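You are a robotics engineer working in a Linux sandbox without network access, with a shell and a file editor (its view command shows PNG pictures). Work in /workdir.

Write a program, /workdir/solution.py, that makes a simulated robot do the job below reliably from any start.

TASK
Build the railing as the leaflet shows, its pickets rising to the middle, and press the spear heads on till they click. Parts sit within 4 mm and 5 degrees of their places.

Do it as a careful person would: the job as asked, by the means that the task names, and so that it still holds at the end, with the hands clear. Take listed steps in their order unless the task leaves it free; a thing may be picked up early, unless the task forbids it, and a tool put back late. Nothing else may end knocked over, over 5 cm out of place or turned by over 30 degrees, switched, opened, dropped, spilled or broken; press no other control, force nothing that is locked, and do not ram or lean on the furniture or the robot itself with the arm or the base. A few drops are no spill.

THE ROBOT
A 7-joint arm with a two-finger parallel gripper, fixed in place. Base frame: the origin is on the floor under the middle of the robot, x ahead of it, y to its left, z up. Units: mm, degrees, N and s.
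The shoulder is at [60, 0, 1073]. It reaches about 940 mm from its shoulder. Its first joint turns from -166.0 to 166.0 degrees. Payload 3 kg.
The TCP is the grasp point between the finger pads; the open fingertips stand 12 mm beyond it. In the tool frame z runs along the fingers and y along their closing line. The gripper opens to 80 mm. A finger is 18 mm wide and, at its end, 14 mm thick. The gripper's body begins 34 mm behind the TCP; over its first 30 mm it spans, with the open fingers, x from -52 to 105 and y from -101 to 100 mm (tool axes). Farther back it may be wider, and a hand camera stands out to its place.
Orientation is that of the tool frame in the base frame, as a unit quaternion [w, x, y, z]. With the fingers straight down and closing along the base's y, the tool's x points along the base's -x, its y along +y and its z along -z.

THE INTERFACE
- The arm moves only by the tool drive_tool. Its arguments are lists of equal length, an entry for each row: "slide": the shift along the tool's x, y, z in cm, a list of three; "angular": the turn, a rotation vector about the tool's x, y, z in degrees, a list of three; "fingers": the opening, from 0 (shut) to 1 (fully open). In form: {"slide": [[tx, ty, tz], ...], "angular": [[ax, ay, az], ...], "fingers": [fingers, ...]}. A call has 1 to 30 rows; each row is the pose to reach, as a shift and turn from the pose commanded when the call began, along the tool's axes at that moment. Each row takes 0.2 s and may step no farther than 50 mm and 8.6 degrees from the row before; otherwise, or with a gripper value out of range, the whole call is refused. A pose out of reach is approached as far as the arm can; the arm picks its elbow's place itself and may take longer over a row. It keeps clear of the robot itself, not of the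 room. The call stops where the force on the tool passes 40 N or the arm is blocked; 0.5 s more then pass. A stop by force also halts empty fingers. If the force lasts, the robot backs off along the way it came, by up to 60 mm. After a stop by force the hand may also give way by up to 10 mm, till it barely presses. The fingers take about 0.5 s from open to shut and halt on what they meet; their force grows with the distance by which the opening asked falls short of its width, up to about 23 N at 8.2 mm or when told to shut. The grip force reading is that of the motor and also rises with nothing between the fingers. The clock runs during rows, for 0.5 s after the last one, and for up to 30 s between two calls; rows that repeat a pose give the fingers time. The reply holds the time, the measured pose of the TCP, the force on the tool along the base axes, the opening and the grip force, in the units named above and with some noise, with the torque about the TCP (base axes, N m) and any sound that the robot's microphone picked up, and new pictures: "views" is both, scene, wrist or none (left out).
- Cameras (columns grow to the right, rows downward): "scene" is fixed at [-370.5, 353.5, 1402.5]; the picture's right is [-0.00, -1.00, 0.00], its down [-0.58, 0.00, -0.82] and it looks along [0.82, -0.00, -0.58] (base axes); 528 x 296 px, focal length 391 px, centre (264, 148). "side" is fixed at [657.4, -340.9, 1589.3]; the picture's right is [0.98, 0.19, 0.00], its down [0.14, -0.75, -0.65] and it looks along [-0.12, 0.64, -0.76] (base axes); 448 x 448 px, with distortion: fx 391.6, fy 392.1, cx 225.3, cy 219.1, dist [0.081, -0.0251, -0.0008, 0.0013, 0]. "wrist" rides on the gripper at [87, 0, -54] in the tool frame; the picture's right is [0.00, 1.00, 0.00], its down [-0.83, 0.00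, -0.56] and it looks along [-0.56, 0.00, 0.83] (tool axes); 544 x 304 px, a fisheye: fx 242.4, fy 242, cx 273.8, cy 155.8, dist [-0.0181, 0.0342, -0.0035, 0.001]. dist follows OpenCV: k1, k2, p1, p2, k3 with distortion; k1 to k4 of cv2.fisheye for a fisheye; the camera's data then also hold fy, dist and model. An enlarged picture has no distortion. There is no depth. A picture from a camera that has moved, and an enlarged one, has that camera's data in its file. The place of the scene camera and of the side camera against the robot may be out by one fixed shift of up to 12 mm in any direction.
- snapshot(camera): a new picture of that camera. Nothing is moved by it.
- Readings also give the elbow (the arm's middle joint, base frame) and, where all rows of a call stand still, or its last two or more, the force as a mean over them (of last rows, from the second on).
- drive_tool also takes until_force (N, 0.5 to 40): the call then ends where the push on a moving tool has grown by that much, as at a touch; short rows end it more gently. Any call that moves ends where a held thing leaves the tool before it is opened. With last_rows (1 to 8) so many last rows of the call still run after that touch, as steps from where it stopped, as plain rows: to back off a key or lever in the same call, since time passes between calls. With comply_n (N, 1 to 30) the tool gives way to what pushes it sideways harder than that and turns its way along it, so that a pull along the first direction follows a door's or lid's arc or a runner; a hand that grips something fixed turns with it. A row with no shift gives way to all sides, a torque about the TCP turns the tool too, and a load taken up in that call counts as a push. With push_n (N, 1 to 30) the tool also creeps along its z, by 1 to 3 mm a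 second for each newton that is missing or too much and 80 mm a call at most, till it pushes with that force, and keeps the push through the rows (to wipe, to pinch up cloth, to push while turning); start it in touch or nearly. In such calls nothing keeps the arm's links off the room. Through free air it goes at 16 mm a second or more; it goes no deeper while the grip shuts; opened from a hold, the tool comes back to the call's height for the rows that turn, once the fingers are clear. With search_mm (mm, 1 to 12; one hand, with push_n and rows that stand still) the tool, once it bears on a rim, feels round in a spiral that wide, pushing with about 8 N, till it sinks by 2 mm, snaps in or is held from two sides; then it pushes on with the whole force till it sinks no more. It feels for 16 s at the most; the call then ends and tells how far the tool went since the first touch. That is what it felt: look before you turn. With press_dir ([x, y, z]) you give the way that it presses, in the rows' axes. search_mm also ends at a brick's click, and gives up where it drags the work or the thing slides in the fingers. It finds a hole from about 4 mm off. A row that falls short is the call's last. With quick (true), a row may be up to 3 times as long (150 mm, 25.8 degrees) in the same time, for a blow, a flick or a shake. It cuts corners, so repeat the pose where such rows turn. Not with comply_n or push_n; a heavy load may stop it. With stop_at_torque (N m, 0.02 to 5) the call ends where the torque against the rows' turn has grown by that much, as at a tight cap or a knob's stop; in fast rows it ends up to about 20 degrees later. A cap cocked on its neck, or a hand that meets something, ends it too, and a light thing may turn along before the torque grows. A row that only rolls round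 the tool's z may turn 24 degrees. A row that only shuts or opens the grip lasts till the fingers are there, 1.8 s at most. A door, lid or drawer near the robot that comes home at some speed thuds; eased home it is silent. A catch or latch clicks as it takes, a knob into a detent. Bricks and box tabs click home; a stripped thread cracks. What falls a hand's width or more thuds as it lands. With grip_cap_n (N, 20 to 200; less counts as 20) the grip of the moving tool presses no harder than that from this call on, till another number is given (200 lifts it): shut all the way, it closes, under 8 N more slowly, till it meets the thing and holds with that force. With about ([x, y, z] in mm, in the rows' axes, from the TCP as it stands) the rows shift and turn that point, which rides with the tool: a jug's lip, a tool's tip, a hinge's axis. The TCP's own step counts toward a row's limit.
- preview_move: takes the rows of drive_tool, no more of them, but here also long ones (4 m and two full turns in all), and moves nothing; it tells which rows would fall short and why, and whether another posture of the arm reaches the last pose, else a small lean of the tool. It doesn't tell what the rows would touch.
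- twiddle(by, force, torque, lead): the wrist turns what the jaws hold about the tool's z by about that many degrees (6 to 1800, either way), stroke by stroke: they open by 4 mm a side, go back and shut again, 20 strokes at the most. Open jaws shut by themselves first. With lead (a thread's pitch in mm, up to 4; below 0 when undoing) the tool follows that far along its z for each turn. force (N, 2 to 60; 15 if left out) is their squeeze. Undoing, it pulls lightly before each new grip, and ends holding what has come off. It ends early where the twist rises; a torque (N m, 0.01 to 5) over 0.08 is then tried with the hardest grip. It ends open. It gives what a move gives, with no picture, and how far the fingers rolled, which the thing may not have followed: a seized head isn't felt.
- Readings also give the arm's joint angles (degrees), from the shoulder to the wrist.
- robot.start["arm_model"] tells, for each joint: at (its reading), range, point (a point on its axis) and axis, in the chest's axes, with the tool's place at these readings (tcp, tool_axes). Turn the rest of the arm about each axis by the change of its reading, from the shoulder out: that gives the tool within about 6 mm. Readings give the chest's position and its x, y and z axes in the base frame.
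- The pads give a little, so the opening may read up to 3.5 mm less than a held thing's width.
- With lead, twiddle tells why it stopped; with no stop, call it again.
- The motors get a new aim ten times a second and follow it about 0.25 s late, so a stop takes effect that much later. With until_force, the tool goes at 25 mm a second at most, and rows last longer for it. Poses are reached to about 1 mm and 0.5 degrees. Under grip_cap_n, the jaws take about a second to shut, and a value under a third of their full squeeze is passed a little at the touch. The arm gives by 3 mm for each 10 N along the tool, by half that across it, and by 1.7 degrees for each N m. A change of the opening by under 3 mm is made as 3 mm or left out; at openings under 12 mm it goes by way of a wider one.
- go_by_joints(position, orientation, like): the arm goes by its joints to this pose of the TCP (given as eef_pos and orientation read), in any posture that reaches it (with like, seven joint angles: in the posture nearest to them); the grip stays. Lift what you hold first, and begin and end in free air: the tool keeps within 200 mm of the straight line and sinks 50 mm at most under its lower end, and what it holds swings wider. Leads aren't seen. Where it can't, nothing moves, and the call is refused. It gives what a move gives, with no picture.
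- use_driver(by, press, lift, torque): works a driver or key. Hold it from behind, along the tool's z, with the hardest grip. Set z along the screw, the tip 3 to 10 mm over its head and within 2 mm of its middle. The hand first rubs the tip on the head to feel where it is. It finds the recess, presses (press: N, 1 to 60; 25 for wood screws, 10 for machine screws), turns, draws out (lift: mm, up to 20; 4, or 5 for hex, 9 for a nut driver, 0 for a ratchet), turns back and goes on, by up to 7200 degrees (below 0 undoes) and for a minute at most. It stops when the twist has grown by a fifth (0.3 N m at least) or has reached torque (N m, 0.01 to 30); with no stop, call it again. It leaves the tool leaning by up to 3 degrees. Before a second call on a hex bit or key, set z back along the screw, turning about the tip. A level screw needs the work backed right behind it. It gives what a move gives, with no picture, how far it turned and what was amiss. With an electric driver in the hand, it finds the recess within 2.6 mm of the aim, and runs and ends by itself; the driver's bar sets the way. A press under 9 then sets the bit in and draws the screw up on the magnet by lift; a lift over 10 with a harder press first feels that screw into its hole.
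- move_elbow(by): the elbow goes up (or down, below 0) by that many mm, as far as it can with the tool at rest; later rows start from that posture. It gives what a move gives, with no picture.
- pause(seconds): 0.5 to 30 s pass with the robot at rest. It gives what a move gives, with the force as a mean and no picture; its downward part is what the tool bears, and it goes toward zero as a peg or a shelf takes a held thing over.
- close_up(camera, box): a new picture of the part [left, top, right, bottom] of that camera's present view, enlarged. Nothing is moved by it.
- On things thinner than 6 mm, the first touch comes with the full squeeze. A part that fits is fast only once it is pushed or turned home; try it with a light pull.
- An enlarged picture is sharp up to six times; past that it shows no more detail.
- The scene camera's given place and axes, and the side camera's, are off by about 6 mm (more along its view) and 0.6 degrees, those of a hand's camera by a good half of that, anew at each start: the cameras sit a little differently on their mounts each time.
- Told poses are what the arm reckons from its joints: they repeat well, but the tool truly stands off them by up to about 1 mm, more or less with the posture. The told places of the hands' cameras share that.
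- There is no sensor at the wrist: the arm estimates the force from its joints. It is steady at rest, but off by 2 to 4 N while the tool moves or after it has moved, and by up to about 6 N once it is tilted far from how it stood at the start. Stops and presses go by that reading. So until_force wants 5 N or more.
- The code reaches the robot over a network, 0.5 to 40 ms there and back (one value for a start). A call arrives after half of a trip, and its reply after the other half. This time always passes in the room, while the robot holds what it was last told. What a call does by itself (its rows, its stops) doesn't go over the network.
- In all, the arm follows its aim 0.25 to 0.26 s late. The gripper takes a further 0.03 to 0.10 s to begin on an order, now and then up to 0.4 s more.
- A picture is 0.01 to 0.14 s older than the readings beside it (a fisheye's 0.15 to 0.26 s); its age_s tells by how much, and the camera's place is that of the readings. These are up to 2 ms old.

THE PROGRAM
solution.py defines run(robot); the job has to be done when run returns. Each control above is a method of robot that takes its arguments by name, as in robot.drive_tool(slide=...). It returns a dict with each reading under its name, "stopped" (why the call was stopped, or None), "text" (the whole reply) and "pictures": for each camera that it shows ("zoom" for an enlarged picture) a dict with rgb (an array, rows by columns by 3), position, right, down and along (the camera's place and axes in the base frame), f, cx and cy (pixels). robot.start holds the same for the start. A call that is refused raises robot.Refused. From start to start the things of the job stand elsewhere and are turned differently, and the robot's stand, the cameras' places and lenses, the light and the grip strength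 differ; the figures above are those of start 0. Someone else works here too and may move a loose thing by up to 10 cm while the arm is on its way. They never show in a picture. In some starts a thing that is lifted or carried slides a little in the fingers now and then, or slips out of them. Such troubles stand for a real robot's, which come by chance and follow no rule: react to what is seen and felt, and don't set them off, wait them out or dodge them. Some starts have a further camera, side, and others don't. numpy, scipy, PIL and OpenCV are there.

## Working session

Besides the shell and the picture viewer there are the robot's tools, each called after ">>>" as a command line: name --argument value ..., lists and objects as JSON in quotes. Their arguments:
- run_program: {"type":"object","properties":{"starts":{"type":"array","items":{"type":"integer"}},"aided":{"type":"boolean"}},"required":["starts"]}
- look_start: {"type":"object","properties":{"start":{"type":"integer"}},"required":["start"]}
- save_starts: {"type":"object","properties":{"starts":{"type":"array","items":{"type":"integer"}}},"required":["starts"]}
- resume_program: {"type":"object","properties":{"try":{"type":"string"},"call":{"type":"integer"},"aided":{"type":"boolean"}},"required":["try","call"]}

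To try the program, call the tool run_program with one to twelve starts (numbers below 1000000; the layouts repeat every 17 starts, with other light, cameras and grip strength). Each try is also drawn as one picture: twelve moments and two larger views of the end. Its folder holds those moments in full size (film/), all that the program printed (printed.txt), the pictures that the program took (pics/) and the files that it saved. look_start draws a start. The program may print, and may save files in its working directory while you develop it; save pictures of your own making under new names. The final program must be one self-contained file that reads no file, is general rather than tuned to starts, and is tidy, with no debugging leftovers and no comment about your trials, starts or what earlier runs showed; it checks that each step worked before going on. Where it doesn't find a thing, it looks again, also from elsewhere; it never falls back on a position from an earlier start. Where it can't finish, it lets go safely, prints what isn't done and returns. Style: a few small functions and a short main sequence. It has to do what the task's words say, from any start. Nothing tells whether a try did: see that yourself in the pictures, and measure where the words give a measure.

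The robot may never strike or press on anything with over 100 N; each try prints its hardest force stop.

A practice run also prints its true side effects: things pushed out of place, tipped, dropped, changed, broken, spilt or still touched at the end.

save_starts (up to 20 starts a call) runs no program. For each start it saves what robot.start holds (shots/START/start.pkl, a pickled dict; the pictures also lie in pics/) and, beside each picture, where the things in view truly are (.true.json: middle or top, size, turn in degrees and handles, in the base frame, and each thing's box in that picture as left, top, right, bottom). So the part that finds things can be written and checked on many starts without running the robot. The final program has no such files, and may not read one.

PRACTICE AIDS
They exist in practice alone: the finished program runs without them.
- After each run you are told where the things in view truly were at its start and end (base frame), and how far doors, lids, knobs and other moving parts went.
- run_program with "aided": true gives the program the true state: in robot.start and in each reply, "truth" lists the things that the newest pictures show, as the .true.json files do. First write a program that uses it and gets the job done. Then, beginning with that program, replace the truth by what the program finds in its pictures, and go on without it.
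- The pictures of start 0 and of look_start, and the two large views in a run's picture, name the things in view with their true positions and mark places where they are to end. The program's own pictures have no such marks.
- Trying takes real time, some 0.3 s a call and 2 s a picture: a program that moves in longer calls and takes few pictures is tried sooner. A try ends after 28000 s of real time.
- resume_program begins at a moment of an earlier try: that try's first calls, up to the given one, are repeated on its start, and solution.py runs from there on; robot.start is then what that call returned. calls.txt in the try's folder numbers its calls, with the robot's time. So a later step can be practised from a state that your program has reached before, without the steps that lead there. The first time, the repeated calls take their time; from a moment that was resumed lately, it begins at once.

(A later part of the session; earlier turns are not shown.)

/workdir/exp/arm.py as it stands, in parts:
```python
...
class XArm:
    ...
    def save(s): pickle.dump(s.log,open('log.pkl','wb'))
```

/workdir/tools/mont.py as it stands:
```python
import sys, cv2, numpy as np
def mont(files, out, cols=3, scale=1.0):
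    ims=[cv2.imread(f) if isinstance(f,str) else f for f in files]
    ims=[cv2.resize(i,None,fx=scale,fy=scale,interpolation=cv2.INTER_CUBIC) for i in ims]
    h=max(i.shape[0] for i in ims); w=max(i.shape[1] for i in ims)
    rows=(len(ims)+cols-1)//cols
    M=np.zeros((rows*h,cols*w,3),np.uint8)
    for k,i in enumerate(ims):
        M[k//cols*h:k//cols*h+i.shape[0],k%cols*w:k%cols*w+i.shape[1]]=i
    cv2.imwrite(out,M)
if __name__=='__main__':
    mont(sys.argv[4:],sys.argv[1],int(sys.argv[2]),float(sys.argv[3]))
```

>>> run_program --starts '[131,132,133,134,135,136,137,138]'

```text
start 131: the program ran to its end; ended at 1074 s after 654 calls; force stops 0; side effects: none; picture: runs/037_start131/film.png
truly, at the start (base frame, mm): bottom rail middle [527.0, 486.0, 759.0], turned -45.0 degrees; short picket middle [304.0, 731.0, 830.0], turned -61.0 degrees; medium picket middle [366.0, 621.0, 840.0], turned -61.0 degrees; long picket middle [283.0, 768.0, 850.0], turned -61.0 degrees; medium picket middle [325.0, 694.0, 840.0], turned -61.0 degrees; short picket middle [345.0, 658.0, 830.0], turned -61.0 degrees; cast collar middle [604.0, 697.0, 765.0], turned -51.0 degrees; cast collar middle [185.0, 538.0, 765.0], turned 117.0 degrees; cast collar middle [162.0, 627.0, 765.0], turned 160.0 degrees; channel rail middle [460.0, 340.0, 759.0], turned -25.0 degrees; flat rail middle [435.0, 290.0, 756.0], turned -25.0 degrees; iron ring middle [671.0, 331.0, 774.0], turned -49.0 degrees; iron ring middle [713.0, 368.0, 774.0], turned -49.0 degrees; iron ring middle [726.0, 268.0, 774.0], turned -49.0 degrees; iron ring middle [768.0, 305.0, 774.0], turned -49.0 degrees; spear head middle [641.0, 52.0, 749.0], turned 171.0 degrees
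truly, at the end (base frame, mm): bottom rail middle [527.0, 486.0, 759.0], turned -45.0 degrees; short picket middle [617.0, 395.0, 837.0], turned 135.0 degrees; medium picket middle [481.0, 532.0, 847.0], turned -45.0 degrees; long picket middle [526.0, 486.0, 857.0], turned -135.0 degrees; medium picket middle [572.0, 441.0, 847.0], turned -45.0 degrees; short picket middle [437.0, 577.0, 837.0], turned -45.0 degrees; cast collar middle [617.0, 396.0, 803.0], turned -135.0 degrees; cast collar middle [526.0, 486.0, 803.0], turned -44.0 degrees; cast collar middle [437.0, 577.0, 803.0], turned -135.0 degrees; channel rail middle [527.0, 487.0, 833.0], turned 135.0 degrees; flat rail middle [527.0, 486.0, 887.0], turned 135.0 degrees; iron ring middle [594.0, 419.0, 859.0], turned -45.0 degrees; iron ring middle [550.0, 462.0, 859.0], turned 135.0 degrees; iron ring middle [459.0, 555.0, 859.0], turned -45.0 degrees; iron ring middle [504.0, 509.0, 859.0], turned -43.0 degrees; spear head middle [617.0, 395.0, 931.0], turned -45.0 degrees

start 132: the program ran to its end; ended at 924 s after 548 calls; force stops 0; side effects: none; picture: runs/037_start132/film.png
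truly, at the start (base frame, mm): bottom rail middle [531.0, 533.0, 759.0], turned -119.0 degrees; short picket middle [351.0, 757.0, 830.0], turned -77.0 degrees; medium picket middle [380.0, 634.0, 840.0], turned -77.0 degrees; long picket middle [342.0, 798.0, 850.0], turned -77.0 degrees; medium picket middle [361.0, 716.0, 840.0], turned -77.0 degrees; short picket middle [370.0, 675.0, 830.0], turned -77.0 degrees; cast collar middle [229.0, 658.0, 765.0], turned 131.0 degrees; cast collar middle [179.0, 712.0, 765.0], turned 97.0 degrees; cast collar middle [149.0, 483.0, 765.0], turned 141.0 degrees; channel rail middle [342.0, 328.0, 759.0], turned -44.0 degrees; flat rail middle [303.0, 288.0, 756.0], turned -44.0 degrees; iron ring middle [618.0, 181.0, 774.0], turned -45.0 degrees; iron ring middle [658.0, 221.0, 774.0], turned -45.0 degrees; iron ring middle [678.0, 122.0, 774.0], turned -45.0 degrees; iron ring middle [717.0, 162.0, 774.0], turned -45.0 degrees; spear head middle [540.0, 190.0, 749.0], turned 52.0 degrees
truly, at the end (base frame, mm): bottom rail middle [531.0, 533.0, 759.0], turned -119.0 degrees; short picket middle [469.0, 421.0, 837.0], turned -119.0 degrees; medium picket middle [563.0, 589.0, 847.0], turned -119.0 degrees; long picket middle [531.0, 533.0, 857.0], turned -119.0 degrees; medium picket middle [500.0, 477.0, 847.0], turned -119.0 degrees; short picket middle [594.0, 644.0, 837.0], turned -119.0 degrees; cast collar middle [595.0, 645.0, 803.0], turned 61.0 degrees; cast collar middle [532.0, 533.0, 803.0], turned 61.0 degrees; cast collar middle [470.0, 421.0, 803.0], turned -29.0 degrees; channel rail middle [532.0, 533.0, 833.0], turned 61.0 degrees; flat rail middle [532.0, 533.0, 887.0], turned -119.0 degrees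; iron ring middle [486.0, 450.0, 859.0], turned -119.0 degrees; iron ring middle [579.0, 616.0, 859.0], turned 60.0 degrees; iron ring middle [516.0, 505.0, 859.0], turned -118.0 degrees; iron ring middle [547.0, 561.0, 859.0], turned -119.0 degrees; spear head middle [594.0, 644.0, 931.0], turned -30.0 degrees

start 133: the program ran to its end; ended at 1051 s after 634 calls; force stops 0; side effects: none; picture: runs/037_start133/film.png
truly, at the start (base frame, mm): bottom rail middle [436.0, 618.0, 759.0], turned 41.0 degrees; short picket middle [101.0, 638.0, 830.0], turned -58.0 degrees; medium picket middle [168.0, 531.0, 840.0], turned -58.0 degrees; long picket middle [79.0, 674.0, 850.0], turned -58.0 degrees; medium picket middle [124.0, 603.0, 840.0], turned -58.0 degrees; short picket middle [146.0, 567.0, 830.0], turned -58.0 degrees; cast collar middle [242.0, 740.0, 765.0], turned 111.0 degrees; cast collar middle [5.0, 554.0, 765.0], turned 55.0 degrees; cast collar middle [246.0, 815.0, 765.0], turned -141.0 degrees; channel rail middle [334.0, 413.0, 759.0], turned -37.0 degrees; flat rail middle [300.0, 369.0, 756.0], turned -37.0 degrees; iron ring middle [546.0, 249.0, 774.0], turned -62.0 degrees; iron ring middle [596.0, 275.0, 774.0], turned -62.0 degrees; iron ring middle [586.0, 175.0, 774.0], turned -62.0 degrees; iron ring middle [635.0, 201.0, 774.0], turned -62.0 degrees; spear head middle [544.0, 550.0, 749.0], turned -1.0 degrees
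truly, at the end (base frame, mm): bottom rail middle [436.0, 618.0, 759.0], turned 41.0 degrees; short picket middle [340.0, 534.0, 837.0], turned 131.0 degrees; medium picket middle [388.0, 576.0, 847.0], turned -139.0 degrees; long picket middle [436.0, 618.0, 857.0], turned 131.0 degrees; medium picket middle [485.0, 660.0, 847.0], turned -139.0 degrees; short picket middle [532.0, 702.0, 837.0], turned -139.0 degrees; cast collar middle [436.0, 617.0, 803.0], turned 43.0 degrees; cast collar middle [533.0, 702.0, 803.0], turned -139.0 degrees; cast collar middle [340.0, 534.0, 803.0], turned 131.0 degrees; channel rail middle [436.0, 618.0, 833.0], turned 41.0 degrees; flat rail middle [436.0, 618.0, 887.0], turned -139.0 degrees; iron ring middle [363.0, 555.0, 859.0], turned -139.0 degrees; iron ring middle [413.0, 598.0, 859.0], turned 41.0 degrees; iron ring middle [460.0, 638.0, 859.0], turned -139.0 degrees; iron ring middle [509.0, 681.0, 859.0], turned 41.0 degrees; spear head middle [532.0, 702.0, 931.0], turned -139.0 degrees

start 134: the program ran to its end; ended at 914 s after 545 calls; force stops 0; side effects: none; picture: runs/037_start134/film.png
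truly, at the start (base frame, mm): bottom rail middle [640.0, 0.0, 759.0], turned -90.0 degrees; short picket middle [663.0, 384.0, 830.0], turned -95.0 degrees; medium picket middle [653.0, 259.0, 840.0], turned -95.0 degrees; long picket middle [667.0, 426.0, 850.0], turned -95.0 degrees; medium picket middle [660.0, 342.0, 840.0], turned -95.0 degrees; short picket middle [656.0, 301.0, 830.0], turned -95.0 degrees; cast collar middle [780.0, 15.0, 765.0], turned 172.0 degrees; cast collar middle [487.0, 329.0, 765.0], turned -14.0 degrees; cast collar middle [878.0, 335.0, 765.0], turned -67.0 degrees; channel rail middle [476.0, 55.0, 759.0], turned -91.0 degrees; flat rail middle [420.0, 55.0, 756.0], turned -91.0 degrees; iron ring middle [686.0, -265.0, 774.0], turned -101.0 degrees; iron ring middle [741.0, -276.0, 774.0], turned -101.0 degrees; iron ring middle [670.0, -348.0, 774.0], turned -101.0 degrees; iron ring middle [725.0, -358.0, 774.0], turned -101.0 degrees; spear head middle [558.0, -318.0, 749.0], turned 36.0 degrees
truly, at the end (base frame, mm): bottom rail middle [640.0, 0.0, 759.0], turned -90.0 degrees; short picket middle [640.0, -128.0, 837.0], turned 0.0 degrees; medium picket middle [640.0, -64.0, 847.0], turned 0.0 degrees; long picket middle [640.0, 0.0, 857.0], turned 0.0 degrees; medium picket middle [640.0, 64.0, 847.0], turned -90.0 degrees; short picket middle [640.0, 128.0, 837.0], turned -90.0 degrees; cast collar middle [640.0, -128.0, 803.0], turned 180.0 degrees; cast collar middle [641.0, 128.0, 803.0], turned -88.0 degrees; cast collar middle [640.0, 0.0, 803.0], turned 91.0 degrees; channel rail middle [640.0, 0.0, 833.0], turned 90.0 degrees; flat rail middle [641.0, 0.0, 887.0], turned -90.0 degrees; iron ring middle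 [641.0, -97.0, 859.0], turned -90.0 degrees; iron ring middle [640.0, -33.0, 859.0], turned -90.0 degrees; iron ring middle [641.0, 97.0, 859.0], turned -90.0 degrees; iron ring middle [641.0, 33.0, 859.0], turned 90.0 degrees; spear head middle [640.0, -64.0, 951.0], turned 0.0 degrees

start 135: the program ran to its end; ended at 1008 s after 577 calls; force stops 0; side effects: none; picture: runs/037_start135/film.png
truly, at the start (base frame, mm): bottom rail middle [649.0, 69.0, 759.0], turned -104.0 degrees; short picket middle [716.0, 413.0, 830.0], turned -71.0 degrees; medium picket middle [756.0, 294.0, 840.0], turned -71.0 degrees; long picket middle [702.0, 453.0, 850.0], turned -71.0 degrees; medium picket middle [729.0, 373.0, 840.0], turned -71.0 degrees; short picket middle [743.0, 333.0, 830.0], turned -71.0 degrees; cast collar middle [456.0, 299.0, 765.0], turned 133.0 degrees; cast collar middle [583.0, 393.0, 765.0], turned 15.0 degrees; cast collar middle [732.0, 573.0, 765.0], turned -94.0 degrees; channel rail middle [496.0, 84.0, 759.0], turned -86.0 degrees; flat rail middle [440.0, 79.0, 756.0], turned -86.0 degrees; iron ring middle [663.0, -251.0, 774.0], turned -95.0 degrees; iron ring middle [719.0, -256.0, 774.0], turned -95.0 degrees; iron ring middle [655.0, -334.0, 774.0], turned -95.0 degrees; iron ring middle [711.0, -340.0, 774.0], turned -95.0 degrees; spear head middle [457.0, -205.0, 749.0], turned -110.0 degrees
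truly, at the end (base frame, mm): bottom rail middle [649.0, 69.0, 759.0], turned -104.0 degrees; short picket middle [618.0, -55.0, 837.0], turned -14.0 degrees; medium picket middle [665.0, 131.0, 847.0], turned -14.0 degrees; long picket middle [649.0, 69.0, 857.0], turned -14.0 degrees; medium picket middle [634.0, 7.0, 847.0], turned -14.0 degrees; short picket middle [680.0, 193.0, 837.0], turned -103.0 degrees; cast collar middle [649.0, 68.0, 803.0], turned 75.0 degrees; cast collar middle [681.0, 193.0, 803.0], turned -12.0 degrees; cast collar middle [617.0, -56.0, 803.0], turned -14.0 degrees; channel rail middle [649.0, 69.0, 833.0], turned 76.0 degrees; flat rail middle [649.0, 69.0, 887.0], turned -104.0 degrees; iron ring middle [657.0, 98.0, 859.0], turned 76.0 degrees; iron ring middle [625.0, -25.0, 859.0], turned -105.0 degrees; iron ring middle [673.0, 160.0, 859.0], turned 76.0 degrees; iron ring middle [642.0, 38.0, 859.0], turned 76.0 degrees; spear head middle [633.0, 7.0, 951.0], turned -104.0 degrees

start 136: the program ran to its end; ended at 940 s after 563 calls; force stops 0; side effects: none; picture: runs/037_start136/film.png
truly, at the start (base frame, mm): bottom rail middle [452.0, 371.0, 759.0], turned -43.0 degrees; short picket middle [247.0, 634.0, 830.0], turned -47.0 degrees; medium picket middle [333.0, 541.0, 840.0], turned -47.0 degrees; long picket middle [219.0, 665.0, 850.0], turned -47.0 degrees; medium picket middle [276.0, 603.0, 840.0], turned -47.0 degrees; short picket middle [304.0, 572.0, 830.0], turned -47.0 degrees; cast collar middle [223.0, 429.0, 765.0], turned -176.0 degrees; cast collar middle [582.0, 475.0, 765.0], turned 114.0 degrees; cast collar middle [137.0, 608.0, 765.0], turned -45.0 degrees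; channel rail middle [347.0, 280.0, 759.0], turned -47.0 degrees; flat rail middle [306.0, 242.0, 756.0], turned -47.0 degrees; iron ring middle [639.0, 238.0, 774.0], turned -81.0 degrees; iron ring middle [694.0, 247.0, 774.0], turned -81.0 degrees; iron ring middle [652.0, 155.0, 774.0], turned -81.0 degrees; iron ring middle [707.0, 164.0, 774.0], turned -81.0 degrees; spear head middle [575.0, -51.0, 749.0], turned -25.0 degrees
truly, at the end (base frame, mm): bottom rail middle [452.0, 371.0, 759.0], turned -43.0 degrees; short picket middle [357.0, 457.0, 837.0], turned -42.0 degrees; medium picket middle [499.0, 327.0, 847.0], turned 47.0 degrees; long picket middle [452.0, 371.0, 857.0], turned -131.0 degrees; medium picket middle [405.0, 414.0, 847.0], turned -43.0 degrees; short picket middle [546.0, 284.0, 837.0], turned -42.0 degrees; cast collar middle [358.0, 458.0, 803.0], turned 139.0 degrees; cast collar middle [452.0, 371.0, 803.0], turned 52.0 degrees; cast collar middle [546.0, 284.0, 803.0], turned 137.0 degrees; channel rail middle [452.0, 371.0, 833.0], turned 137.0 degrees; flat rail middle [452.0, 371.0, 887.0], turned -43.0 degrees; iron ring middle [428.0, 392.0, 859.0], turned -43.0 degrees; iron ring middle [381.0, 437.0, 859.0], turned -42.0 degrees; iron ring middle [476.0, 348.0, 859.0], turned 137.0 degrees; iron ring middle [523.0, 306.0, 859.0], turned -43.0 degrees; spear head middle [357.0, 457.0, 931.0], turned 137.0 degrees

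start 137: the program ran to its end; ended at 990 s after 597 calls; force stops 0; side effects: none; picture: runs/037_start137/film.png
truly, at the start (base frame, mm): bottom rail middle [536.0, 469.0, 759.0], turned -40.0 degrees; short picket middle [284.0, 752.0, 830.0], turned -36.0 degrees; medium picket middle [386.0, 678.0, 840.0], turned -36.0 degrees; long picket middle [250.0, 777.0, 850.0], turned -36.0 degrees; medium picket middle [318.0, 727.0, 840.0], turned -36.0 degrees; short picket middle [352.0, 703.0, 830.0], turned -36.0 degrees; cast collar middle [191.0, 638.0, 765.0], turned -50.0 degrees; cast collar middle [276.0, 532.0, 765.0], turned 115.0 degrees; cast collar middle [631.0, 654.0, 765.0], turned -116.0 degrees; channel rail middle [400.0, 390.0, 759.0], turned -48.0 degrees; flat rail middle [358.0, 352.0, 756.0], turned -48.0 degrees; iron ring middle [744.0, 267.0, 774.0], turned -46.0 degrees; iron ring middle [785.0, 306.0, 774.0], turned -46.0 degrees; iron ring middle [803.0, 207.0, 774.0], turned -46.0 degrees; iron ring middle [843.0, 246.0, 774.0], turned -46.0 degrees; spear head middle [732.0, 204.0, 749.0], turned 145.0 degrees
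truly, at the end (base frame, mm): bottom rail middle [536.0, 469.0, 759.0], turned -40.0 degrees; short picket middle [438.0, 552.0, 837.0], turned -40.0 degrees; medium picket middle [585.0, 427.0, 847.0], turned -40.0 degrees; long picket middle [536.0, 469.0, 857.0], turned -130.0 degrees; medium picket middle [487.0, 510.0, 847.0], turned -40.0 degrees; short picket middle [633.0, 386.0, 837.0], turned -130.0 degrees; cast collar middle [438.0, 552.0, 803.0], turned -40.0 degrees; cast collar middle [536.0, 468.0, 803.0], turned -38.0 degrees; cast collar middle [633.0, 386.0, 803.0], turned 50.0 degrees; channel rail middle [536.0, 469.0, 833.0], turned 140.0 degrees; flat rail middle [536.0, 469.0, 887.0], turned -40.0 degrees; iron ring middle [608.0, 407.0, 859.0], turned -40.0 degrees; iron ring middle [463.0, 531.0, 859.0], turned -40.0 degrees; iron ring middle [560.0, 448.0, 859.0], turned 140.0 degrees; iron ring middle [511.0, 491.0, 859.0], turned -41.0 degrees; spear head middle [633.0, 386.0, 931.0], turned -131.0 degrees

start 138: the program ran to its end; ended at 1031 s after 611 calls; force stops 0; side effects: none; picture: runs/037_start138/film.png
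truly, at the start (base frame, mm): bottom rail middle [544.0, 551.0, 759.0], turned 45.0 degrees; short picket middle [256.0, 716.0, 830.0], turned -53.0 degrees; medium picket middle [332.0, 616.0, 840.0], turned -53.0 degrees; long picket middle [231.0, 750.0, 850.0], turned -53.0 degrees; medium picket middle [281.0, 683.0, 840.0], turned -53.0 degrees; short picket middle [307.0, 649.0, 830.0], turned -53.0 degrees; cast collar middle [384.0, 745.0, 765.0], turned 14.0 degrees; cast collar middle [174.0, 589.0, 765.0], turned -109.0 degrees; cast collar middle [137.0, 852.0, 765.0], turned 158.0 degrees; channel rail middle [401.0, 404.0, 759.0], turned -41.0 degrees; flat rail middle [364.0, 362.0, 756.0], turned -41.0 degrees; iron ring middle [720.0, 289.0, 774.0], turned -48.0 degrees; iron ring middle [761.0, 326.0, 774.0], turned -48.0 degrees; iron ring middle [775.0, 226.0, 774.0], turned -48.0 degrees; iron ring middle [817.0, 263.0, 774.0], turned -48.0 degrees; spear head middle [618.0, 168.0, 749.0], turned 136.0 degrees
truly, at the end (base frame, mm): bottom rail middle [544.0, 551.0, 759.0], turned 45.0 degrees; short picket middle [453.0, 460.0, 837.0], turned -135.0 degrees; medium picket middle [589.0, 596.0, 847.0], turned -135.0 degrees; long picket middle [544.0, 551.0, 857.0], turned 135.0 degrees; medium picket middle [499.0, 505.0, 847.0], turned -45.0 degrees; short picket middle [634.0, 641.0, 837.0], turned -135.0 degrees; cast collar middle [545.0, 550.0, 803.0], turned 44.0 degrees; cast collar middle [634.0, 641.0, 803.0], turned -45.0 degrees; cast collar middle [453.0, 460.0, 803.0], turned -135.0 degrees; channel rail middle [544.0, 551.0, 833.0], turned -135.0 degrees; flat rail middle [544.0, 551.0, 887.0], turned 45.0 degrees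; iron ring middle [612.0, 618.0, 859.0], turned 45.0 degrees; iron ring middle [522.0, 528.0, 859.0], turned 45.0 degrees; iron ring middle [567.0, 573.0, 859.0], turned -135.0 degrees; iron ring middle [477.0, 483.0, 859.0], turned -135.0 degrees; spear head middle [634.0, 641.0, 931.0], turned -45.0 degrees
```

```bash
cd /workdir; ls runs/037_start131; for d in runs/037_start*; do echo "== $d"; cat $d/printed.txt; grep -c snap $d/calls.txt; done; head -5 runs/037_start131/calls.txt; ls runs/037_start131/film
```

```text
calls.txt
film
film.png
pics
printed.txt
solution.py
== runs/037_start131
0
== runs/037_start132
0
== runs/037_start133
0
== runs/037_start134
0
== runs/037_start135
0
== runs/037_start136
0
== runs/037_start137
0
== runs/037_start138
0
1 1.6 s drive_tool
2 3.0 s go_by_joints
3 4.0 s pause
4 4.0 s close_up
5 5.7 s go_by_joints
00_0s.png
01_63s.png
02_88s.png
03_131s.png
04_183s.png
05_255s.png
06_321s.png
07_465s.png
08_644s.png
09_839s.png
10_931s.png
11_1074s.png
```

View /workdir/runs/037_start136/film.png

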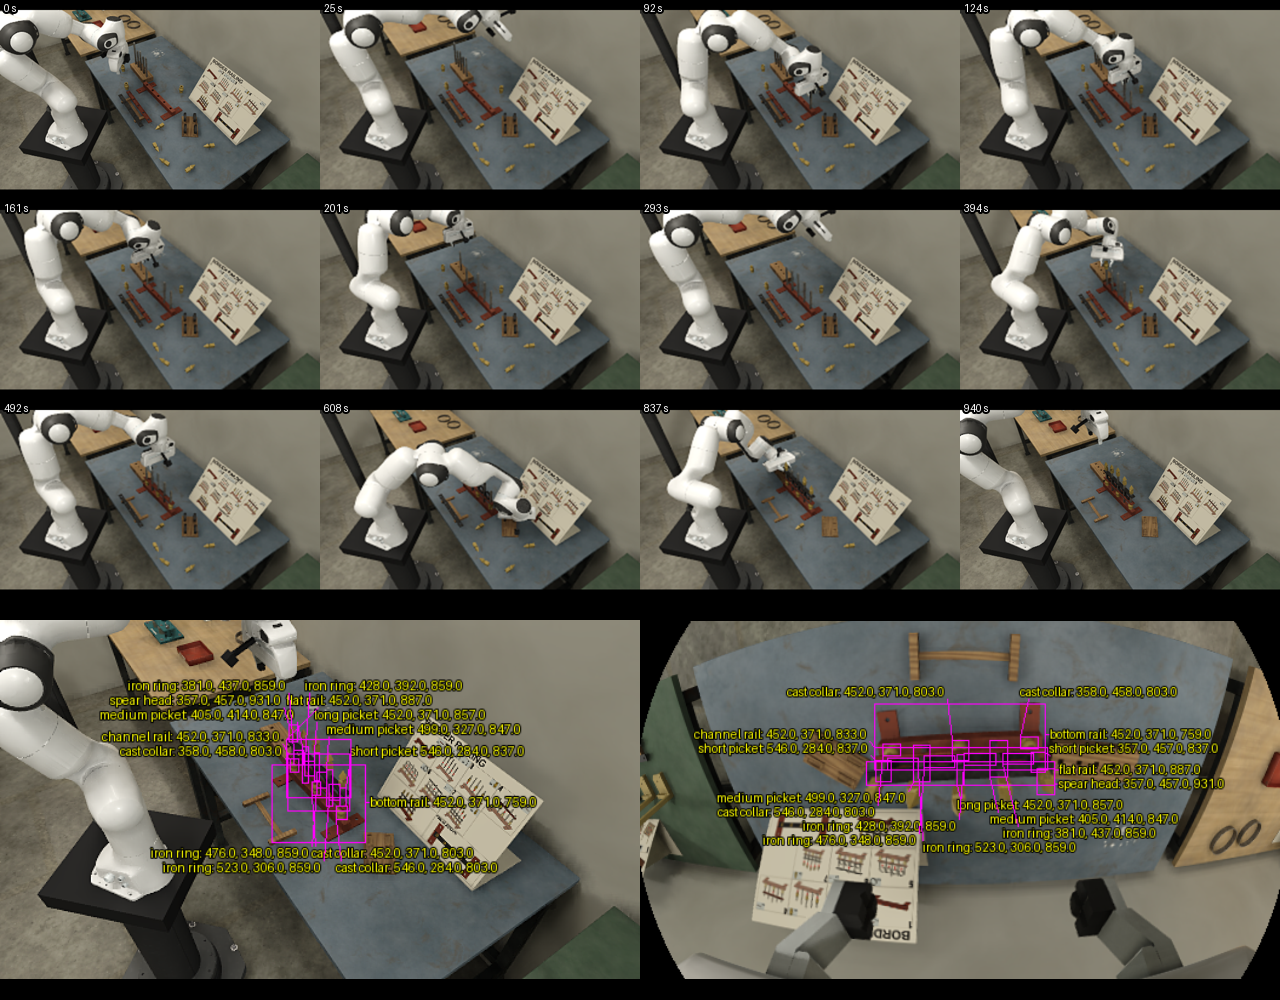

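```bash
cd /workdir && ls runs/037_start131/pics | tail -6; cat > tools/last.py <<'E'
import sys, glob, numpy as np
from PIL import Image, ImageDraw
runs = sorted(glob.glob(sys.argv[1]))
n = 400
cols = 4
M = Image.new("RGB", (cols*n, n*((len(runs)+cols-1)//cols)))
for i, r in enumerate(runs):
    p = sorted(glob.glob(r+"/pics/*zoom*.png"), key=lambda s:int(s.split("/")[-1].split("_")[0]))[-1]
    im = Image.open(p).convert("RGB").resize((n, n), Image.LANCZOS)
    im = Image.fromarray(np.uint8(255*(np.array(im)/255.)**0.7))
    ImageDraw.Draw(im).text((4,4), r.split("/")[-1]+" "+p.split("/")[-1], fill=(255,255,0))
    M.paste(im, (i%cols*n, i//cols*n))
M.save("tmp/a.png")
E
rm -f tmp/a.png; python tools/last.py 'runs/037_start*'
```

```text
699_zoom.json
699_zoom.png
703_zoom.json
703_zoom.png
706_zoom.json
706_zoom.png
```

View /workdir/tmp/a.png

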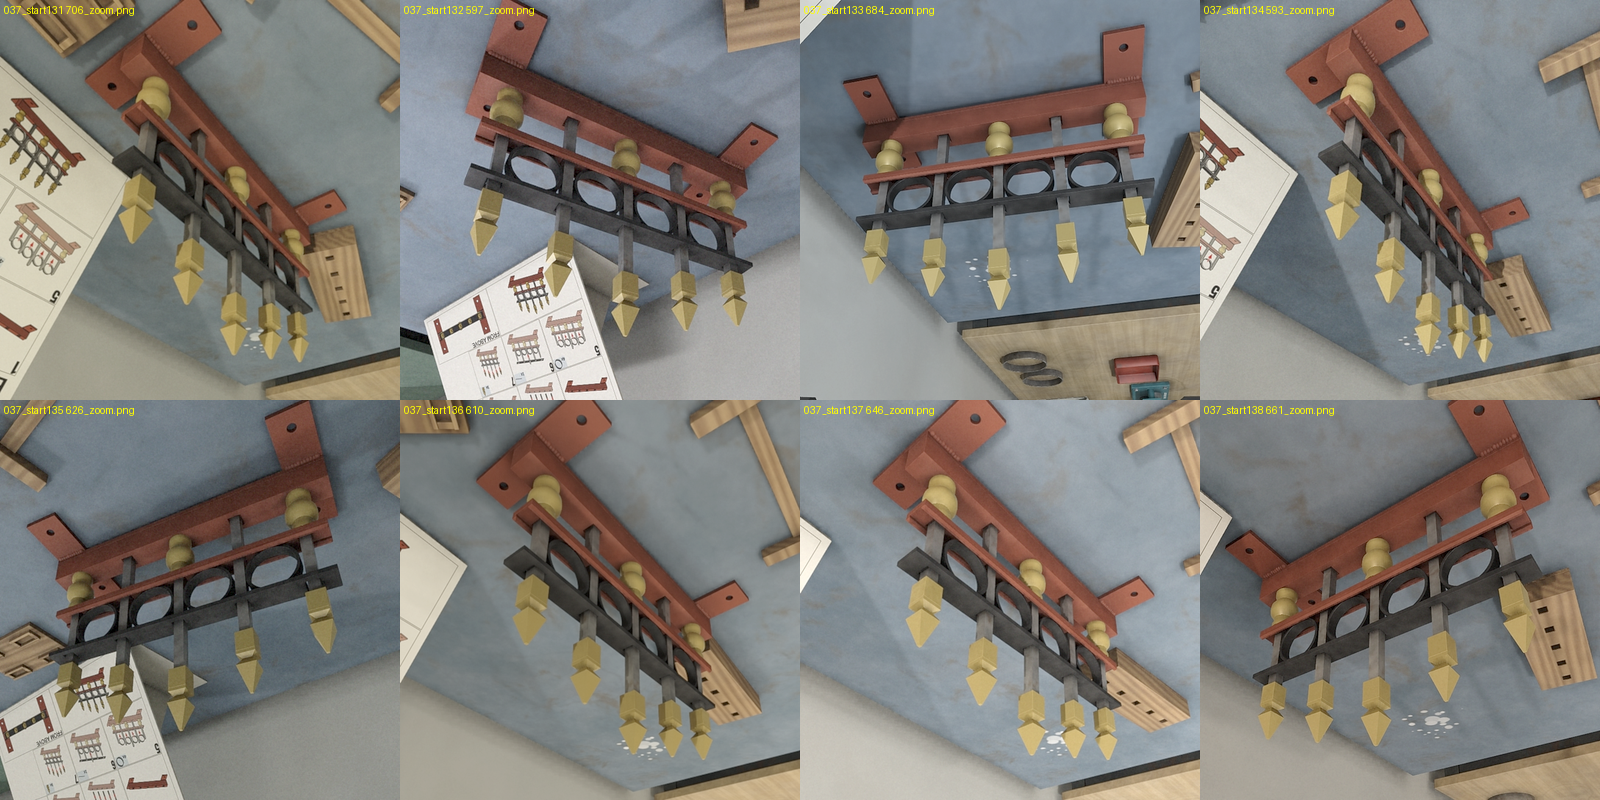

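```bash
cd /workdir && cat src/05_dev.py src/70_dev.py; grep -n "#DEV" src/60_work.py | head -60; grep -iE "collar" runs/036_start122/log.txt | head -50
```

```text
import pickle, time  #DEV
np.set_printoptions(precision=2, suppress=True, linewidth=200)  #DEV
PICS, LOGFILE, ARMS = [], [], []  #DEV
SKIP = ('clock', 'eef_pos', 'orientation', 'force', 'torque', 'finger_gap', 'finger_force', 'joint angles', 'elbow', 'chest position', 'chest axes', "joints allow a turn about the tool's z of")  #DEV
def log(*a):  #DEV
    if not LOGFILE: LOGFILE.append(open('log.txt', 'w'))  #DEV
    print(*[round(float(x), 2) if isinstance(x, (float, np.floating)) else x for x in a], file=LOGFILE[0], flush=True)  #DEV
def note_move(arm, T):  #DEV
    r = arm.reply  #DEV
    log('   mv', TRUTH.get('calls'), r['clock'], np.array(r['eef_pos']), 'err', apart(T, arm.measured), 'F', r['force'], 'gap', r['finger_gap'], r['finger_force'], 'q', arm.q.round().astype(int), r['stopped'] or '', *[l for l in r['text'].split('\n') if l.split(':')[0] not in SKIP])  #DEV
def note_view(arm, view, picture):  #DEV
    view.number = len(PICS); PICS.append(0)  #DEV
    w = ARMS[0]; state = dict(things=[(t.kind.name, t.T, t is w.held, bool(t.place)) for t in w.things], hold=w.hold, truth=TRUTH.get('now'))  #DEV
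    with open('pics.pkl', 'ab') as f: pickle.dump((dict(picture, state=state, rgb=cv2.imencode('.png', picture['rgb'])[1]), view.opening, arm.lens, arm.table_tint, arm.reply['clock']), f)  #DEV
    log('   pic', view.number, 'f', view.f)  #DEV
TRUTH = {}  #DEV
class Spy:  #DEV
    def __init__(self, robot): self.robot, self.calls = robot, 0  #DEV
    def __getattr__(self, name):  #DEV
        f = getattr(self.robot, name)  #DEV
        if name in ('start', 'Refused'): return f  #DEV
        def call(**k):  #DEV
            self.calls += 1; TRUTH['calls'] = self.calls; r = f(**k)  #DEV
            if r.get('truth'): TRUTH['now'] = r['truth']  #DEV
            return r  #DEV
        return call  #DEV
def truly(kind, T):  #DEV
    m = carry(T, kind.shape.middle); c = [t for t in TRUTH.get('now', []) if t['name'].endswith(kind.name)]  #DEV
    if not c: return ''  #DEV
    t = min(c, key=lambda t: length(m - t['centre']))  #DEV
    return f"TRUE {(m - t['centre']).round(1)} tilt {t['tilt']}" if length(m - t['centre']) < 120 else ''  #DEV
def note_things(work):  #DEV
    log('things', {k.name: sum(t.kind is k for t in work.things) - n for k, n in STOCK.items() if sum(t.kind is k for t in work.things) != n}, 'z', work.table.centre[2], 'cpu', time.process_time())  #DEV
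    with open('things.pkl', 'ab') as f: pickle.dump(([(t.kind.name, t.T) for t in work.things], work.table.T, work.table.half, work.table.centre), f)  #DEV
DROPS, STREAK = {}, [0, 0]  #DEV
def too_many(work, trouble):  #DEV
    n = len(work.built()); STREAK[:] = n, (STREAK[1] + 1 if n == STREAK[0] else 1)  #DEV
    return STREAK[1] > 3  #DEV
def plan_drops(work):  #DEV
    rng = DROPS['rng'] = np.random.default_rng(int(work.base.T[:2, 3] @ (1000, 10)) % 100000)  #DEV
    for name, (chance, count) in MODE.items() if TRUTH.get('now') else ():  #DEV
        DROPS[name] = [0] * rng.integers(count) + [1] if rng.random() < chance else []  #DEV
def inject(work, tool=None, q=None):  #DEV
    if not work.held: return  #DEV
    arm, rng, todo = work.arm, DROPS['rng'], DROPS.get(work.held.kind.name.split()[-1], [])  #DEV
    if q is None: DROPS['now'] = todo.pop(0) if todo else 0  #DEV
    if not DROPS.get('now') or (q is None and rng.random() < (0.8 if work.held.kind in PICKETS else 0.6)): return  #DEV
    DROPS['now'] = 0  #DEV
    if q is None: arm.move(shift(z=rng.uniform(40, max(45, min(100, tool[2, 3] - arm.T[2, 3])))) @ arm.T, step=8)  #DEV
    else: arm.swing(arm.q + (q - arm.q) * rng.uniform(0.05, 0.5))  #DEV
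    T = arm.T @ inverse(work.hold); log('INJECT', work.held.kind.name, 'lift' if q is None else 'carry', carry(T, work.held.kind.shape.middle), 'from', work.origin.place.T[:3, 3])  #DEV
    arm.fingers(round(work.width) + 6); arm.robot.pause(seconds=0.5); work.lose(work.held, 'was dropped for a test')  #DEV
14:        ARMS.append(self)  #DEV
54:            if posture is way[-1]: inject(self, q=posture)  #DEV
74:        log('  base', support, apart(base.T, T))  #DEV
105:            note_things(work)  #DEV
131:    note_things(work)  #DEV
144:    log('  found close', kind.name, np.array([support for _, support in fits]), thing.middle, np.degrees(np.arccos(thing.T[2, 2] * .99999)), truly(kind, thing.T))  #DEV
149:        log('  tips', [tip_shown(views, kind, T, others) for T in ends])  #DEV
161:        log('  locate', kind.name, support, apart(was, T), truly(kind, T))  #DEV
181:    log('  sits', kind.name, support, apart(goal, T), 'share', share, 'across', across, truly(kind, T))  #DEV
229:        log('TURN FREE', kind.name, SLANTING[kind].index(lane.grip), lane.cost, apart(thing.T, turned(thing.T @ lane.hold)))  #DEV
246:    inject(work, tool=above)  #DEV
264:    log('  held', thing.kind.name, support, apart(work.hold, inverse(T) @ arm.T), truly(thing.kind, T))  #DEV
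281:    log('  groove', apart(channel.T, groove)[1], 'ring', apart(groove, work.held.T)[1], 'tilt', work.held.T[2, 2], truly(RING, work.held.T))  #DEV
286:    if DROPS.get('groove') and DROPS['groove'].pop(0): arm.move(shift(*DROPS['rng'].choice([-4, 4]) * groove[:3, 1]) @ arm.T, rests=3); log('INJECT groove')  #DEV
293:    log('  lower', place.kind.name, 'low', low, 'rise', place.rise)  #DEV
345:    log('PUT BACK')  #DEV
361:        log('transfer', thing.kind.name, 'grip', GRIPS[thing.kind].index(lane.grip), lane.cost, onward[lane.grip].cost, 'tops', lane.top, onward[lane.grip].top, 'goal' if onward[lane.grip].place.base else 'halt', onward[lane.grip].place.own[:3, 3])  #DEV
469:            log('TROUBLE', trouble)  #DEV
470:            if too_many(work, trouble): raise  #DEV
487:    robot = Spy(robot)  #DEV
491:        plan_drops(work)  #DEV
501:    log('end', work.arm.reply['clock'], time.process_time())  #DEV
find collar 3 [0.81 0.79 0.26 0.85]
  found collar 0.85 True [271.14 777.76 764.78] 0.26 TRUE [ 0.1  0.8 -0.2] tilt 0
  found collar 0.81 True [ 52.18 573.5  764.81] 0.26 TRUE [ 0.2  0.5 -0.2] tilt 0
  found collar 0.79 True [ 51.65 687.93 764.69] 0.26 TRUE [-0.4  0.9 -0.3] tilt 0
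transfer collar grip 4 0.18 1.24 tops 65 189.0 goal [128.   0.  63.]
  locate collar 0.85 [-0.15 -1.14  0.01  0.02 -0.02  7.69] TRUE [-0.2 -0.2 -0.3] tilt 0
transfer collar grip 72 0.18 1.24 tops 65 189.0 goal [128.   0.  63.]
  locate collar 0.79 [ 0.45 -0.25  0.14 -0.01  0.01 -0.18] TRUE [ 0.3 -0.3 -0.2] tilt 0
  held collar 0.78 [ 0.62  0.2  -0.   -0.12 -0.15  0.  ] TRUE [-0.  -0.3  0.1] tilt 0
  held collar 0.76 [-0.05 -0.04  0.03 -0.06  0.07 -1.49] TRUE [-0.5 -0.  -0.2] tilt 0
  lower collar low 62.04 rise 144.0
  sits collar 0.85 [ 0.69  0.51  0.57 -0.04 -0.2  -0.07] share 0.95 across 0.94 TRUE [ 0.6 -0.3  0.2] tilt 0
transfer collar grip 21 0.18 1.91 tops 65 229.0 goal [ 0.  0. 63.]
  locate collar 0.87 [-0.78  0.13 -0.02 -0.01 -0.    6.2 ] TRUE [ 0.5 -0.2 -0.2] tilt 0
transfer collar grip 4 0.18 1.91 tops 65 229.0 goal [ 0.  0. 63.]
  locate collar 0.87 [ 0.05  0.18  0.07 -0.01  0.01 -0.17] TRUE [ 0.3 -0.3 -0.1] tilt 0
  held collar 0.78 [ 0.45  0.   -0.21  0.1  -0.25 -3.  ] TRUE [-0.5  0.1 -0. ] tilt 1
  held collar 0.79 [ 0.05  0.05 -0.03  0.07  0.02  1.51] TRUE [-0.1 -0.1 -0.4] tilt 0
  lower collar low 101.76 rise 184.0
  sits collar 0.81 [ 0.01  0.47  0.37 -0.06 -0.14  0.75] share 0.96 across 0.48 TRUE [ 0.4  0.3 -0.1] tilt 0
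transfer collar grip 57 0.41 1.32 tops 65 189.0 goal [-128.    0.   63.]
  locate collar 0.89 [ 0.06 -1.12  0.01  0.01  0.01 -3.35] TRUE [-0.1 -0.3 -0.2] tilt 0
  held collar 0.8 [ 0.03  0.08  0.48  0.01  0.21 -0.  ] TRUE [ 0.3 -0.5 -0.2] tilt 0
  held collar 0.82 [-0.05 -0.04  0.04  0.01 -0.03  0.  ] TRUE [ 0.5 -0.6  0. ] tilt 0
  lower collar low 61.55 rise 144.0
  sits collar 0.89 [0.45 0.01 0.48 0.34 0.09 0.07] share 0.96 across 0.37 TRUE [-0.6 -0.5 -0.1] tilt 0
  sits collar 0.83 [-0.59 -0.96 -0.22 -0.74  0.65  0.01] share 0.94 across 0.48 TRUE [ 1.4 -0.5 -0.9] tilt 0
  sits collar 0.83 [-0.67 -0.33 -0.33 -0.21 -0.07  0.09] share 0.95 across 0.44 TRUE [ 1.7  0.2 -1.1] tilt 0
  sits collar 0.82 [ 0.62 -0.68 -0.34 -0.46 -0.11  0.01] share 0.97 across 0.7 TRUE [ 1.6  0.6 -1.1] tilt 0
  sits collar 0.9 [ 0.31  0.49 -0.08 -2.86 -1.04 -0.03] share 0.97 across 0.58 TRUE [ 0.1 -0.3 -0.5] tilt 0
  sits collar 0.83 [0.64 0.35 0.14 0.31 0.55 0.02] share 0.96 across 0.74 TRUE [ 0.6  1.4 -0.3] tilt 0
  sits collar 0.8 [ 1.41  0.56  0.89  0.49  0.15 -0.13] share 0.95 across 1.75 TRUE [0.6 1.  0.4] tilt 0
```

```bash
cd /workdir && cat tools/digest.py; cat tools/dev.py; cat exp/w.py; ls runs/036_start122; ls runs | tail -40
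```

```text
import sys,re
import numpy as np
def nums(s): return np.array([float(x) for x in re.findall(r'-?\d+\.?\d*(?:e-?\d+)?',s)])
for d in sys.argv[1:]:
    print('==',d); pic=0; lowers=0; fmax=0; cur=''
    for l in open(d+'/log.txt'):
        l=l.rstrip()
        if l.startswith('   pic'): pic=int(l.split()[1]); continue
        if l.startswith('transfer'): lowers=0; cur=l
        if l.startswith('   mv'):
            F=nums(l.split(' F ')[1].split(']')[0]); call=l.split()[1]
            if 'snap' not in l and np.linalg.norm(F)>9: print(pic,'call',call,'force',F,cur[9:30])
            if 'heard' in l and 'snap' not in l: print(pic,'call',call,l[l.index('heard'):][:70],cur[9:30])
            if 'out of reach' in l: print(pic,'call',call,'out of reach',cur[9:30])
        elif l.startswith('  held'):
            v=nums(l.split('TRUE')[0])
            if v[0]<0.55 or np.linalg.norm(v[1:4])>2.5 or np.linalg.norm(v[4:])>2: print(pic,l[:120])
        elif l.startswith('  lower'):
            lowers+=1
            if lowers>1: print(pic,'call',call,'again',l)
        elif l.startswith('  sits'):
            v=nums(l.split('TRUE')[0])
            if v[0]<0.45 or np.linalg.norm(v[1:4])>3: print(pic,l[:120])
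        elif l.startswith('  locate'):
            v=nums(l.split('TRUE')[0])
            if v[0]<0.55 or np.linalg.norm(v[1:4])>4: print(pic,l[:120])
        elif l.startswith('  base'):
            v=nums(l)
            if v[0]>0.4 and (np.linalg.norm(v[1:4])>1.5 or abs(v[6])>0.3): print(pic,l[:120])
        elif l.startswith('transfer'):
            if 'halt' in l: print(pic,l[:100])
        elif l.startswith(("TROUBLE","REFUSED","end","things","PUT","INJ","  found","  tips","  groove")) and not (l.startswith("  found") and pic<11): print(pic,'call',call,l[:140])
import glob,pickle,sys
sys.path.insert(0,'/workdir/tools')
from mont import mont
for _f in sorted(glob.glob('/workdir/src/*.py')): exec(compile(open(_f).read(),_f,'exec'))
np.set_printoptions(precision=2,suppress=True,linewidth=200)
def draw(view,items,others=(),gam=.75,im=None):
    if im is None: im=(255*(view.rgb[...,::-1]/255.)**gam).astype('u1').copy()
    for k,(s,T) in enumerate(items):
        p,w=view.edges_of(s,T,others)
        for u in view.project(carry(inverse(view.eye)@T,p)):
            cv2.circle(im,(int(round(u[0]*16)),int(round(u[1]*16))),8,[(0,255,0),(255,255,0),(255,0,255)][k%3],-1,cv2.LINE_AA,4)
    return im
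def load_views(run,idx=None):
    out=[];f=open(run+'/pics.pkl','rb')
    while True:
        try: p,op,lens,tint,clock=pickle.load(f)
        except EOFError: break
        if idx is None or len(out) in idx:
            p['rgb']=cv2.imdecode(p['rgb'],1); v=View(p,op,lens,tint); v.clock=clock; v.state=p.get('state')
        else: v=None
        out.append(v)
    return out
KINDS={k.name:k for k in [BASE,*STOCK]}
exec(open('/workdir/tools/dev.py').read())
import time
def log(*a): pass
class Tb(Table):
    failed=[]
    def __init__(s,T,half,centre): s.T,s.half,s.centre=T,half,centre
class FakeRobot:
    def __init__(s,n): s.start=pickle.load(open(f'/workdir/shots/{n if glob.glob(f"/workdir/shots/{n}") else n%17}/start.pkl','rb'))
def work_at(run,pic):
    n=int(run.split('start')[1]); v=load_views(run,[pic])[pic]; w=Work(FakeRobot(n))
    _,*tb=pickle.load(open(run+'/things.pkl','rb')); w.table=Tb(*tb); w.table.tint=v.table_tint
    w.things=[Thing(KINDS[k],T) for k,T,h,p in v.state['things']]; w.base=w.things[0]; w.steps=design(w.base)
    for t,(k,T,h,p) in zip(w.things,v.state['things']):
        if p: t.place=min((pl for s in w.steps for pl in s if pl.kind is t.kind),key=lambda pl:length(pl.T[:3,3]-T[:3,3]))
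    w.table.centre[2]=w.base.T[2,3]
    return w,v
def desc(l):
    tool=l.place.T@l.hold
    return f"g{GRIPS[l.place.kind].index(l.grip)} t{np.degrees(np.arccos(-tool[2,2]))*(-1 if tool[2,0]>0 else 1):.0f} c{l.cost:.1f}"
def plan_view(w,extra=(),name='a'):
    im=np.full((900,900,3),255,'u1'); P=lambda p:(450-(np.atleast_2d(p)[:,1::-1]-w.table.centre[1::-1])*0.75).round().astype(np.int32)
    cv2.polylines(im,[P(carry(w.table.T,square(2,0)*(*w.table.half,0)))],True,(0,0,0))
    for col,ts in (((0,0,200),w.things),((0,160,0),extra)):
      for s,T in ts:
        for so in s.solids: cv2.polylines(im,[cv2.convexHull(P(carry(T,so)))],True,col)
    cv2.circle(im,tuple(P(w.arm.chain.shoulder)[0].tolist()),8,(255,0,0))
    cv2.imwrite(f'/workdir/tmp/{name}.png',im)
calls.txt
film
film.png
log.txt
pics
pics.pkl
printed.txt
solution.py
things.pkl
024_start107
026_start101
027_start105
028_start103
029_start105
030_start103
031_start101
032_start0
033_start108
033_start109
033_start110
033_start111
033_start112
033_start113
033_start114
033_start115
035_start116
035_start117
035_start118
035_start119
035_start120
035_start121
035_start128
035_start130
036_start122
036_start123
036_start124
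036_start125
036_start126
036_start127
036_start129
036_start147
037_start131
037_start132
037_start133
037_start134
037_start135
037_start136
037_start137
037_start138
```

```bash
cd /workdir && export OMP_NUM_THREADS=1 OPENBLAS_NUM_THREADS=1 && df -h . | tail -1; cat > exp/c1.py <<'E'
import pickle,glob,sys,numpy as np
def states(run):
    f=open(run+'/pics.pkl','rb'); out=[]
    while True:
        try: p,*_=pickle.load(f)
        except EOFError: break
        out.append(p.get('state'))
    return out
for run in sorted(glob.glob('runs/03[356]_start*')):
    S=states(run); tr=[s['truth'] for s in S if s and s.get('truth')]
    if not tr: continue
    if run.endswith('122'): print(tr[-1][:2])
    last=None
    for t in tr[::-1]:
        b=[x for x in t if x['name']=='bottom rail']
        if b and sum('collar' in x['name'] for x in t)==3 and sum('ring' in x['name'] for x in t)==4: last=t; break
    if last is None: continue
    b=b[0]; key=[k for k in b if 'turn' in k or 'yaw' in k][0]
    a=np.radians(b[key]); ex=np.array([np.cos(a),np.sin(a),0]); ey=np.array([-np.sin(a),np.cos(a),0])
    w=lambda v,p:(v+p/2)%p-p/2
    s=run[5:]
    for n,p in (('collar',90),('ring',180),('picket',90)):
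        xs=sorted([x for x in last if n in x['name']],key=lambda x:(np.array(x['centre'])-b['centre'])@ex)
        s+=f'  {n} '+' '.join(f"{w(x[key]-b[key],p):.0f}" + (f"/{w((np.array(x['centre'])-b['centre'])@ex+32,64):.1f}" if n=='ring' else '') for x in xs)
    print(s)
E
python exp/c1.py
```

```text
/dev/vda        252G   11G   72G  13% /
033_start108  collar 0 0 0  ring 0/-0.2 0/0.2 0/-0.9 0/-0.5  picket 0 0 0 0 0
033_start109  collar -1 -1 -1  ring -1/-1.7 7/9.0 1/0.9 0/-1.2  picket -1 -1 -1 0 -1
033_start110  collar 0 0 -1  ring 0/1.0 1/0.1 0/-0.9 -3/0.3  picket 0 0 0 0 0
033_start111  collar -8 38 30  ring 1/1.3 1/2.4 1/21.5 1/22.5  picket -23 0 1 0 0
033_start112  collar 0 0 0  ring 0/-1.4 0/0.9 1/-0.9 1/0.3  picket 0 0 0 0 0
033_start113  collar 0 1 -2  ring -1/1.2 2/0.1 2/-0.2 0/-1.3  picket 0 0 1 0 0
033_start114  collar 0 1 0  ring 0/-0.9 0/-0.5 0/-0.2 0/-1.2  picket 0 0 0 0 0
033_start115  collar -1 -2 0  ring 0/-0.3 0/-0.2 0/-0.2 0/-1.6  picket -1 0 -1 0 0
035_start116  collar 0 1 0  ring 0/0.3 0/0.9 0/0.6 0/0.4  picket 0 0 0 0 0
035_start117  collar 0 1 0  ring 0/0.0 0/0.0 0/-1.0 0/-1.0  picket 0 0 1 0 0
035_start118  collar -1 0 0  ring 0/-0.0 0/1.0 0/-1.2 0/-0.2  picket 0 0 0 0 0
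035_start119  collar 0 2 1  ring 0/1.2 0/1.6 0/1.3 0/0.9  picket 0 0 0 0 0
035_start120  collar 0 2 -1  ring 0/0.2 19/2.4 0/1.3 0/-1.0  picket 0 0 0 0 0
035_start121  collar -1 0 0  ring 1/0.5 0/0.2 0/-0.2 0/-1.2  picket 0 0 0 0 0
035_start128  collar 1 1 -1  ring 0/-0.0 1/0.0 0/1.0 1/1.1  picket 1 0 0 0 -1
035_start130  collar 1 0 2  ring 1/1.2 0/0.9 1/-0.9 -1/-1.9  picket 0 0 0 0 1
[{'name': 'bottom rail', 'centre': [398.0, 490.0, 759.0], 'size': [320.0, 140.0, 38.0], 'yaw': -41.0, 'tilt': 0, 'foot_top_z': [740.0, 778.0]}, {'name': 'short picket', 'centre': [494.0, 406.0, 837.0], 'size': [10.0, 10.0, 170.0], 'yaw': -131.0, 'tilt': 0, 'foot_top_z': [752.0, 922.0]}]
036_start122  collar 0 1 0  ring 0/-0.3 4/-1.3 0/-1.5 0/0.3  picket 0 0 0 0 0
036_start123  collar 0 -1 0  ring 0/1.7 0/1.5 0/-0.0 0/0.4  picket 0 0 0 0 0
036_start124  collar 0 -2 0  ring 0/-1.1 0/-1.1 0/0.7 -1/-0.1  picket 0 0 0 0 0
036_start125  collar 0 0 -1  ring 0/1.2 0/0.1 0/-0.2 0/0.9  picket 0 0 0 0 0
036_start126  collar -1 -2 -1  ring -1/-0.2 -2/0.2 0/2.0 -1/1.7  picket -1 -1 0 0 -1
036_start127  collar 0 0 0  ring 0/0.2 0/2.2 0/-0.9 -1/0.3  picket 0 0 0 0 0
036_start129  collar -3 2 2  ring 0/-1.3 1/-0.1 0/0.1 0/0.3  picket 0 0 0 0 0
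036_start147  collar 5 -1 0  ring 0/-0.9 0/0.8 0/-1.6 0/0.9  picket 1 0 -1 0 0
```

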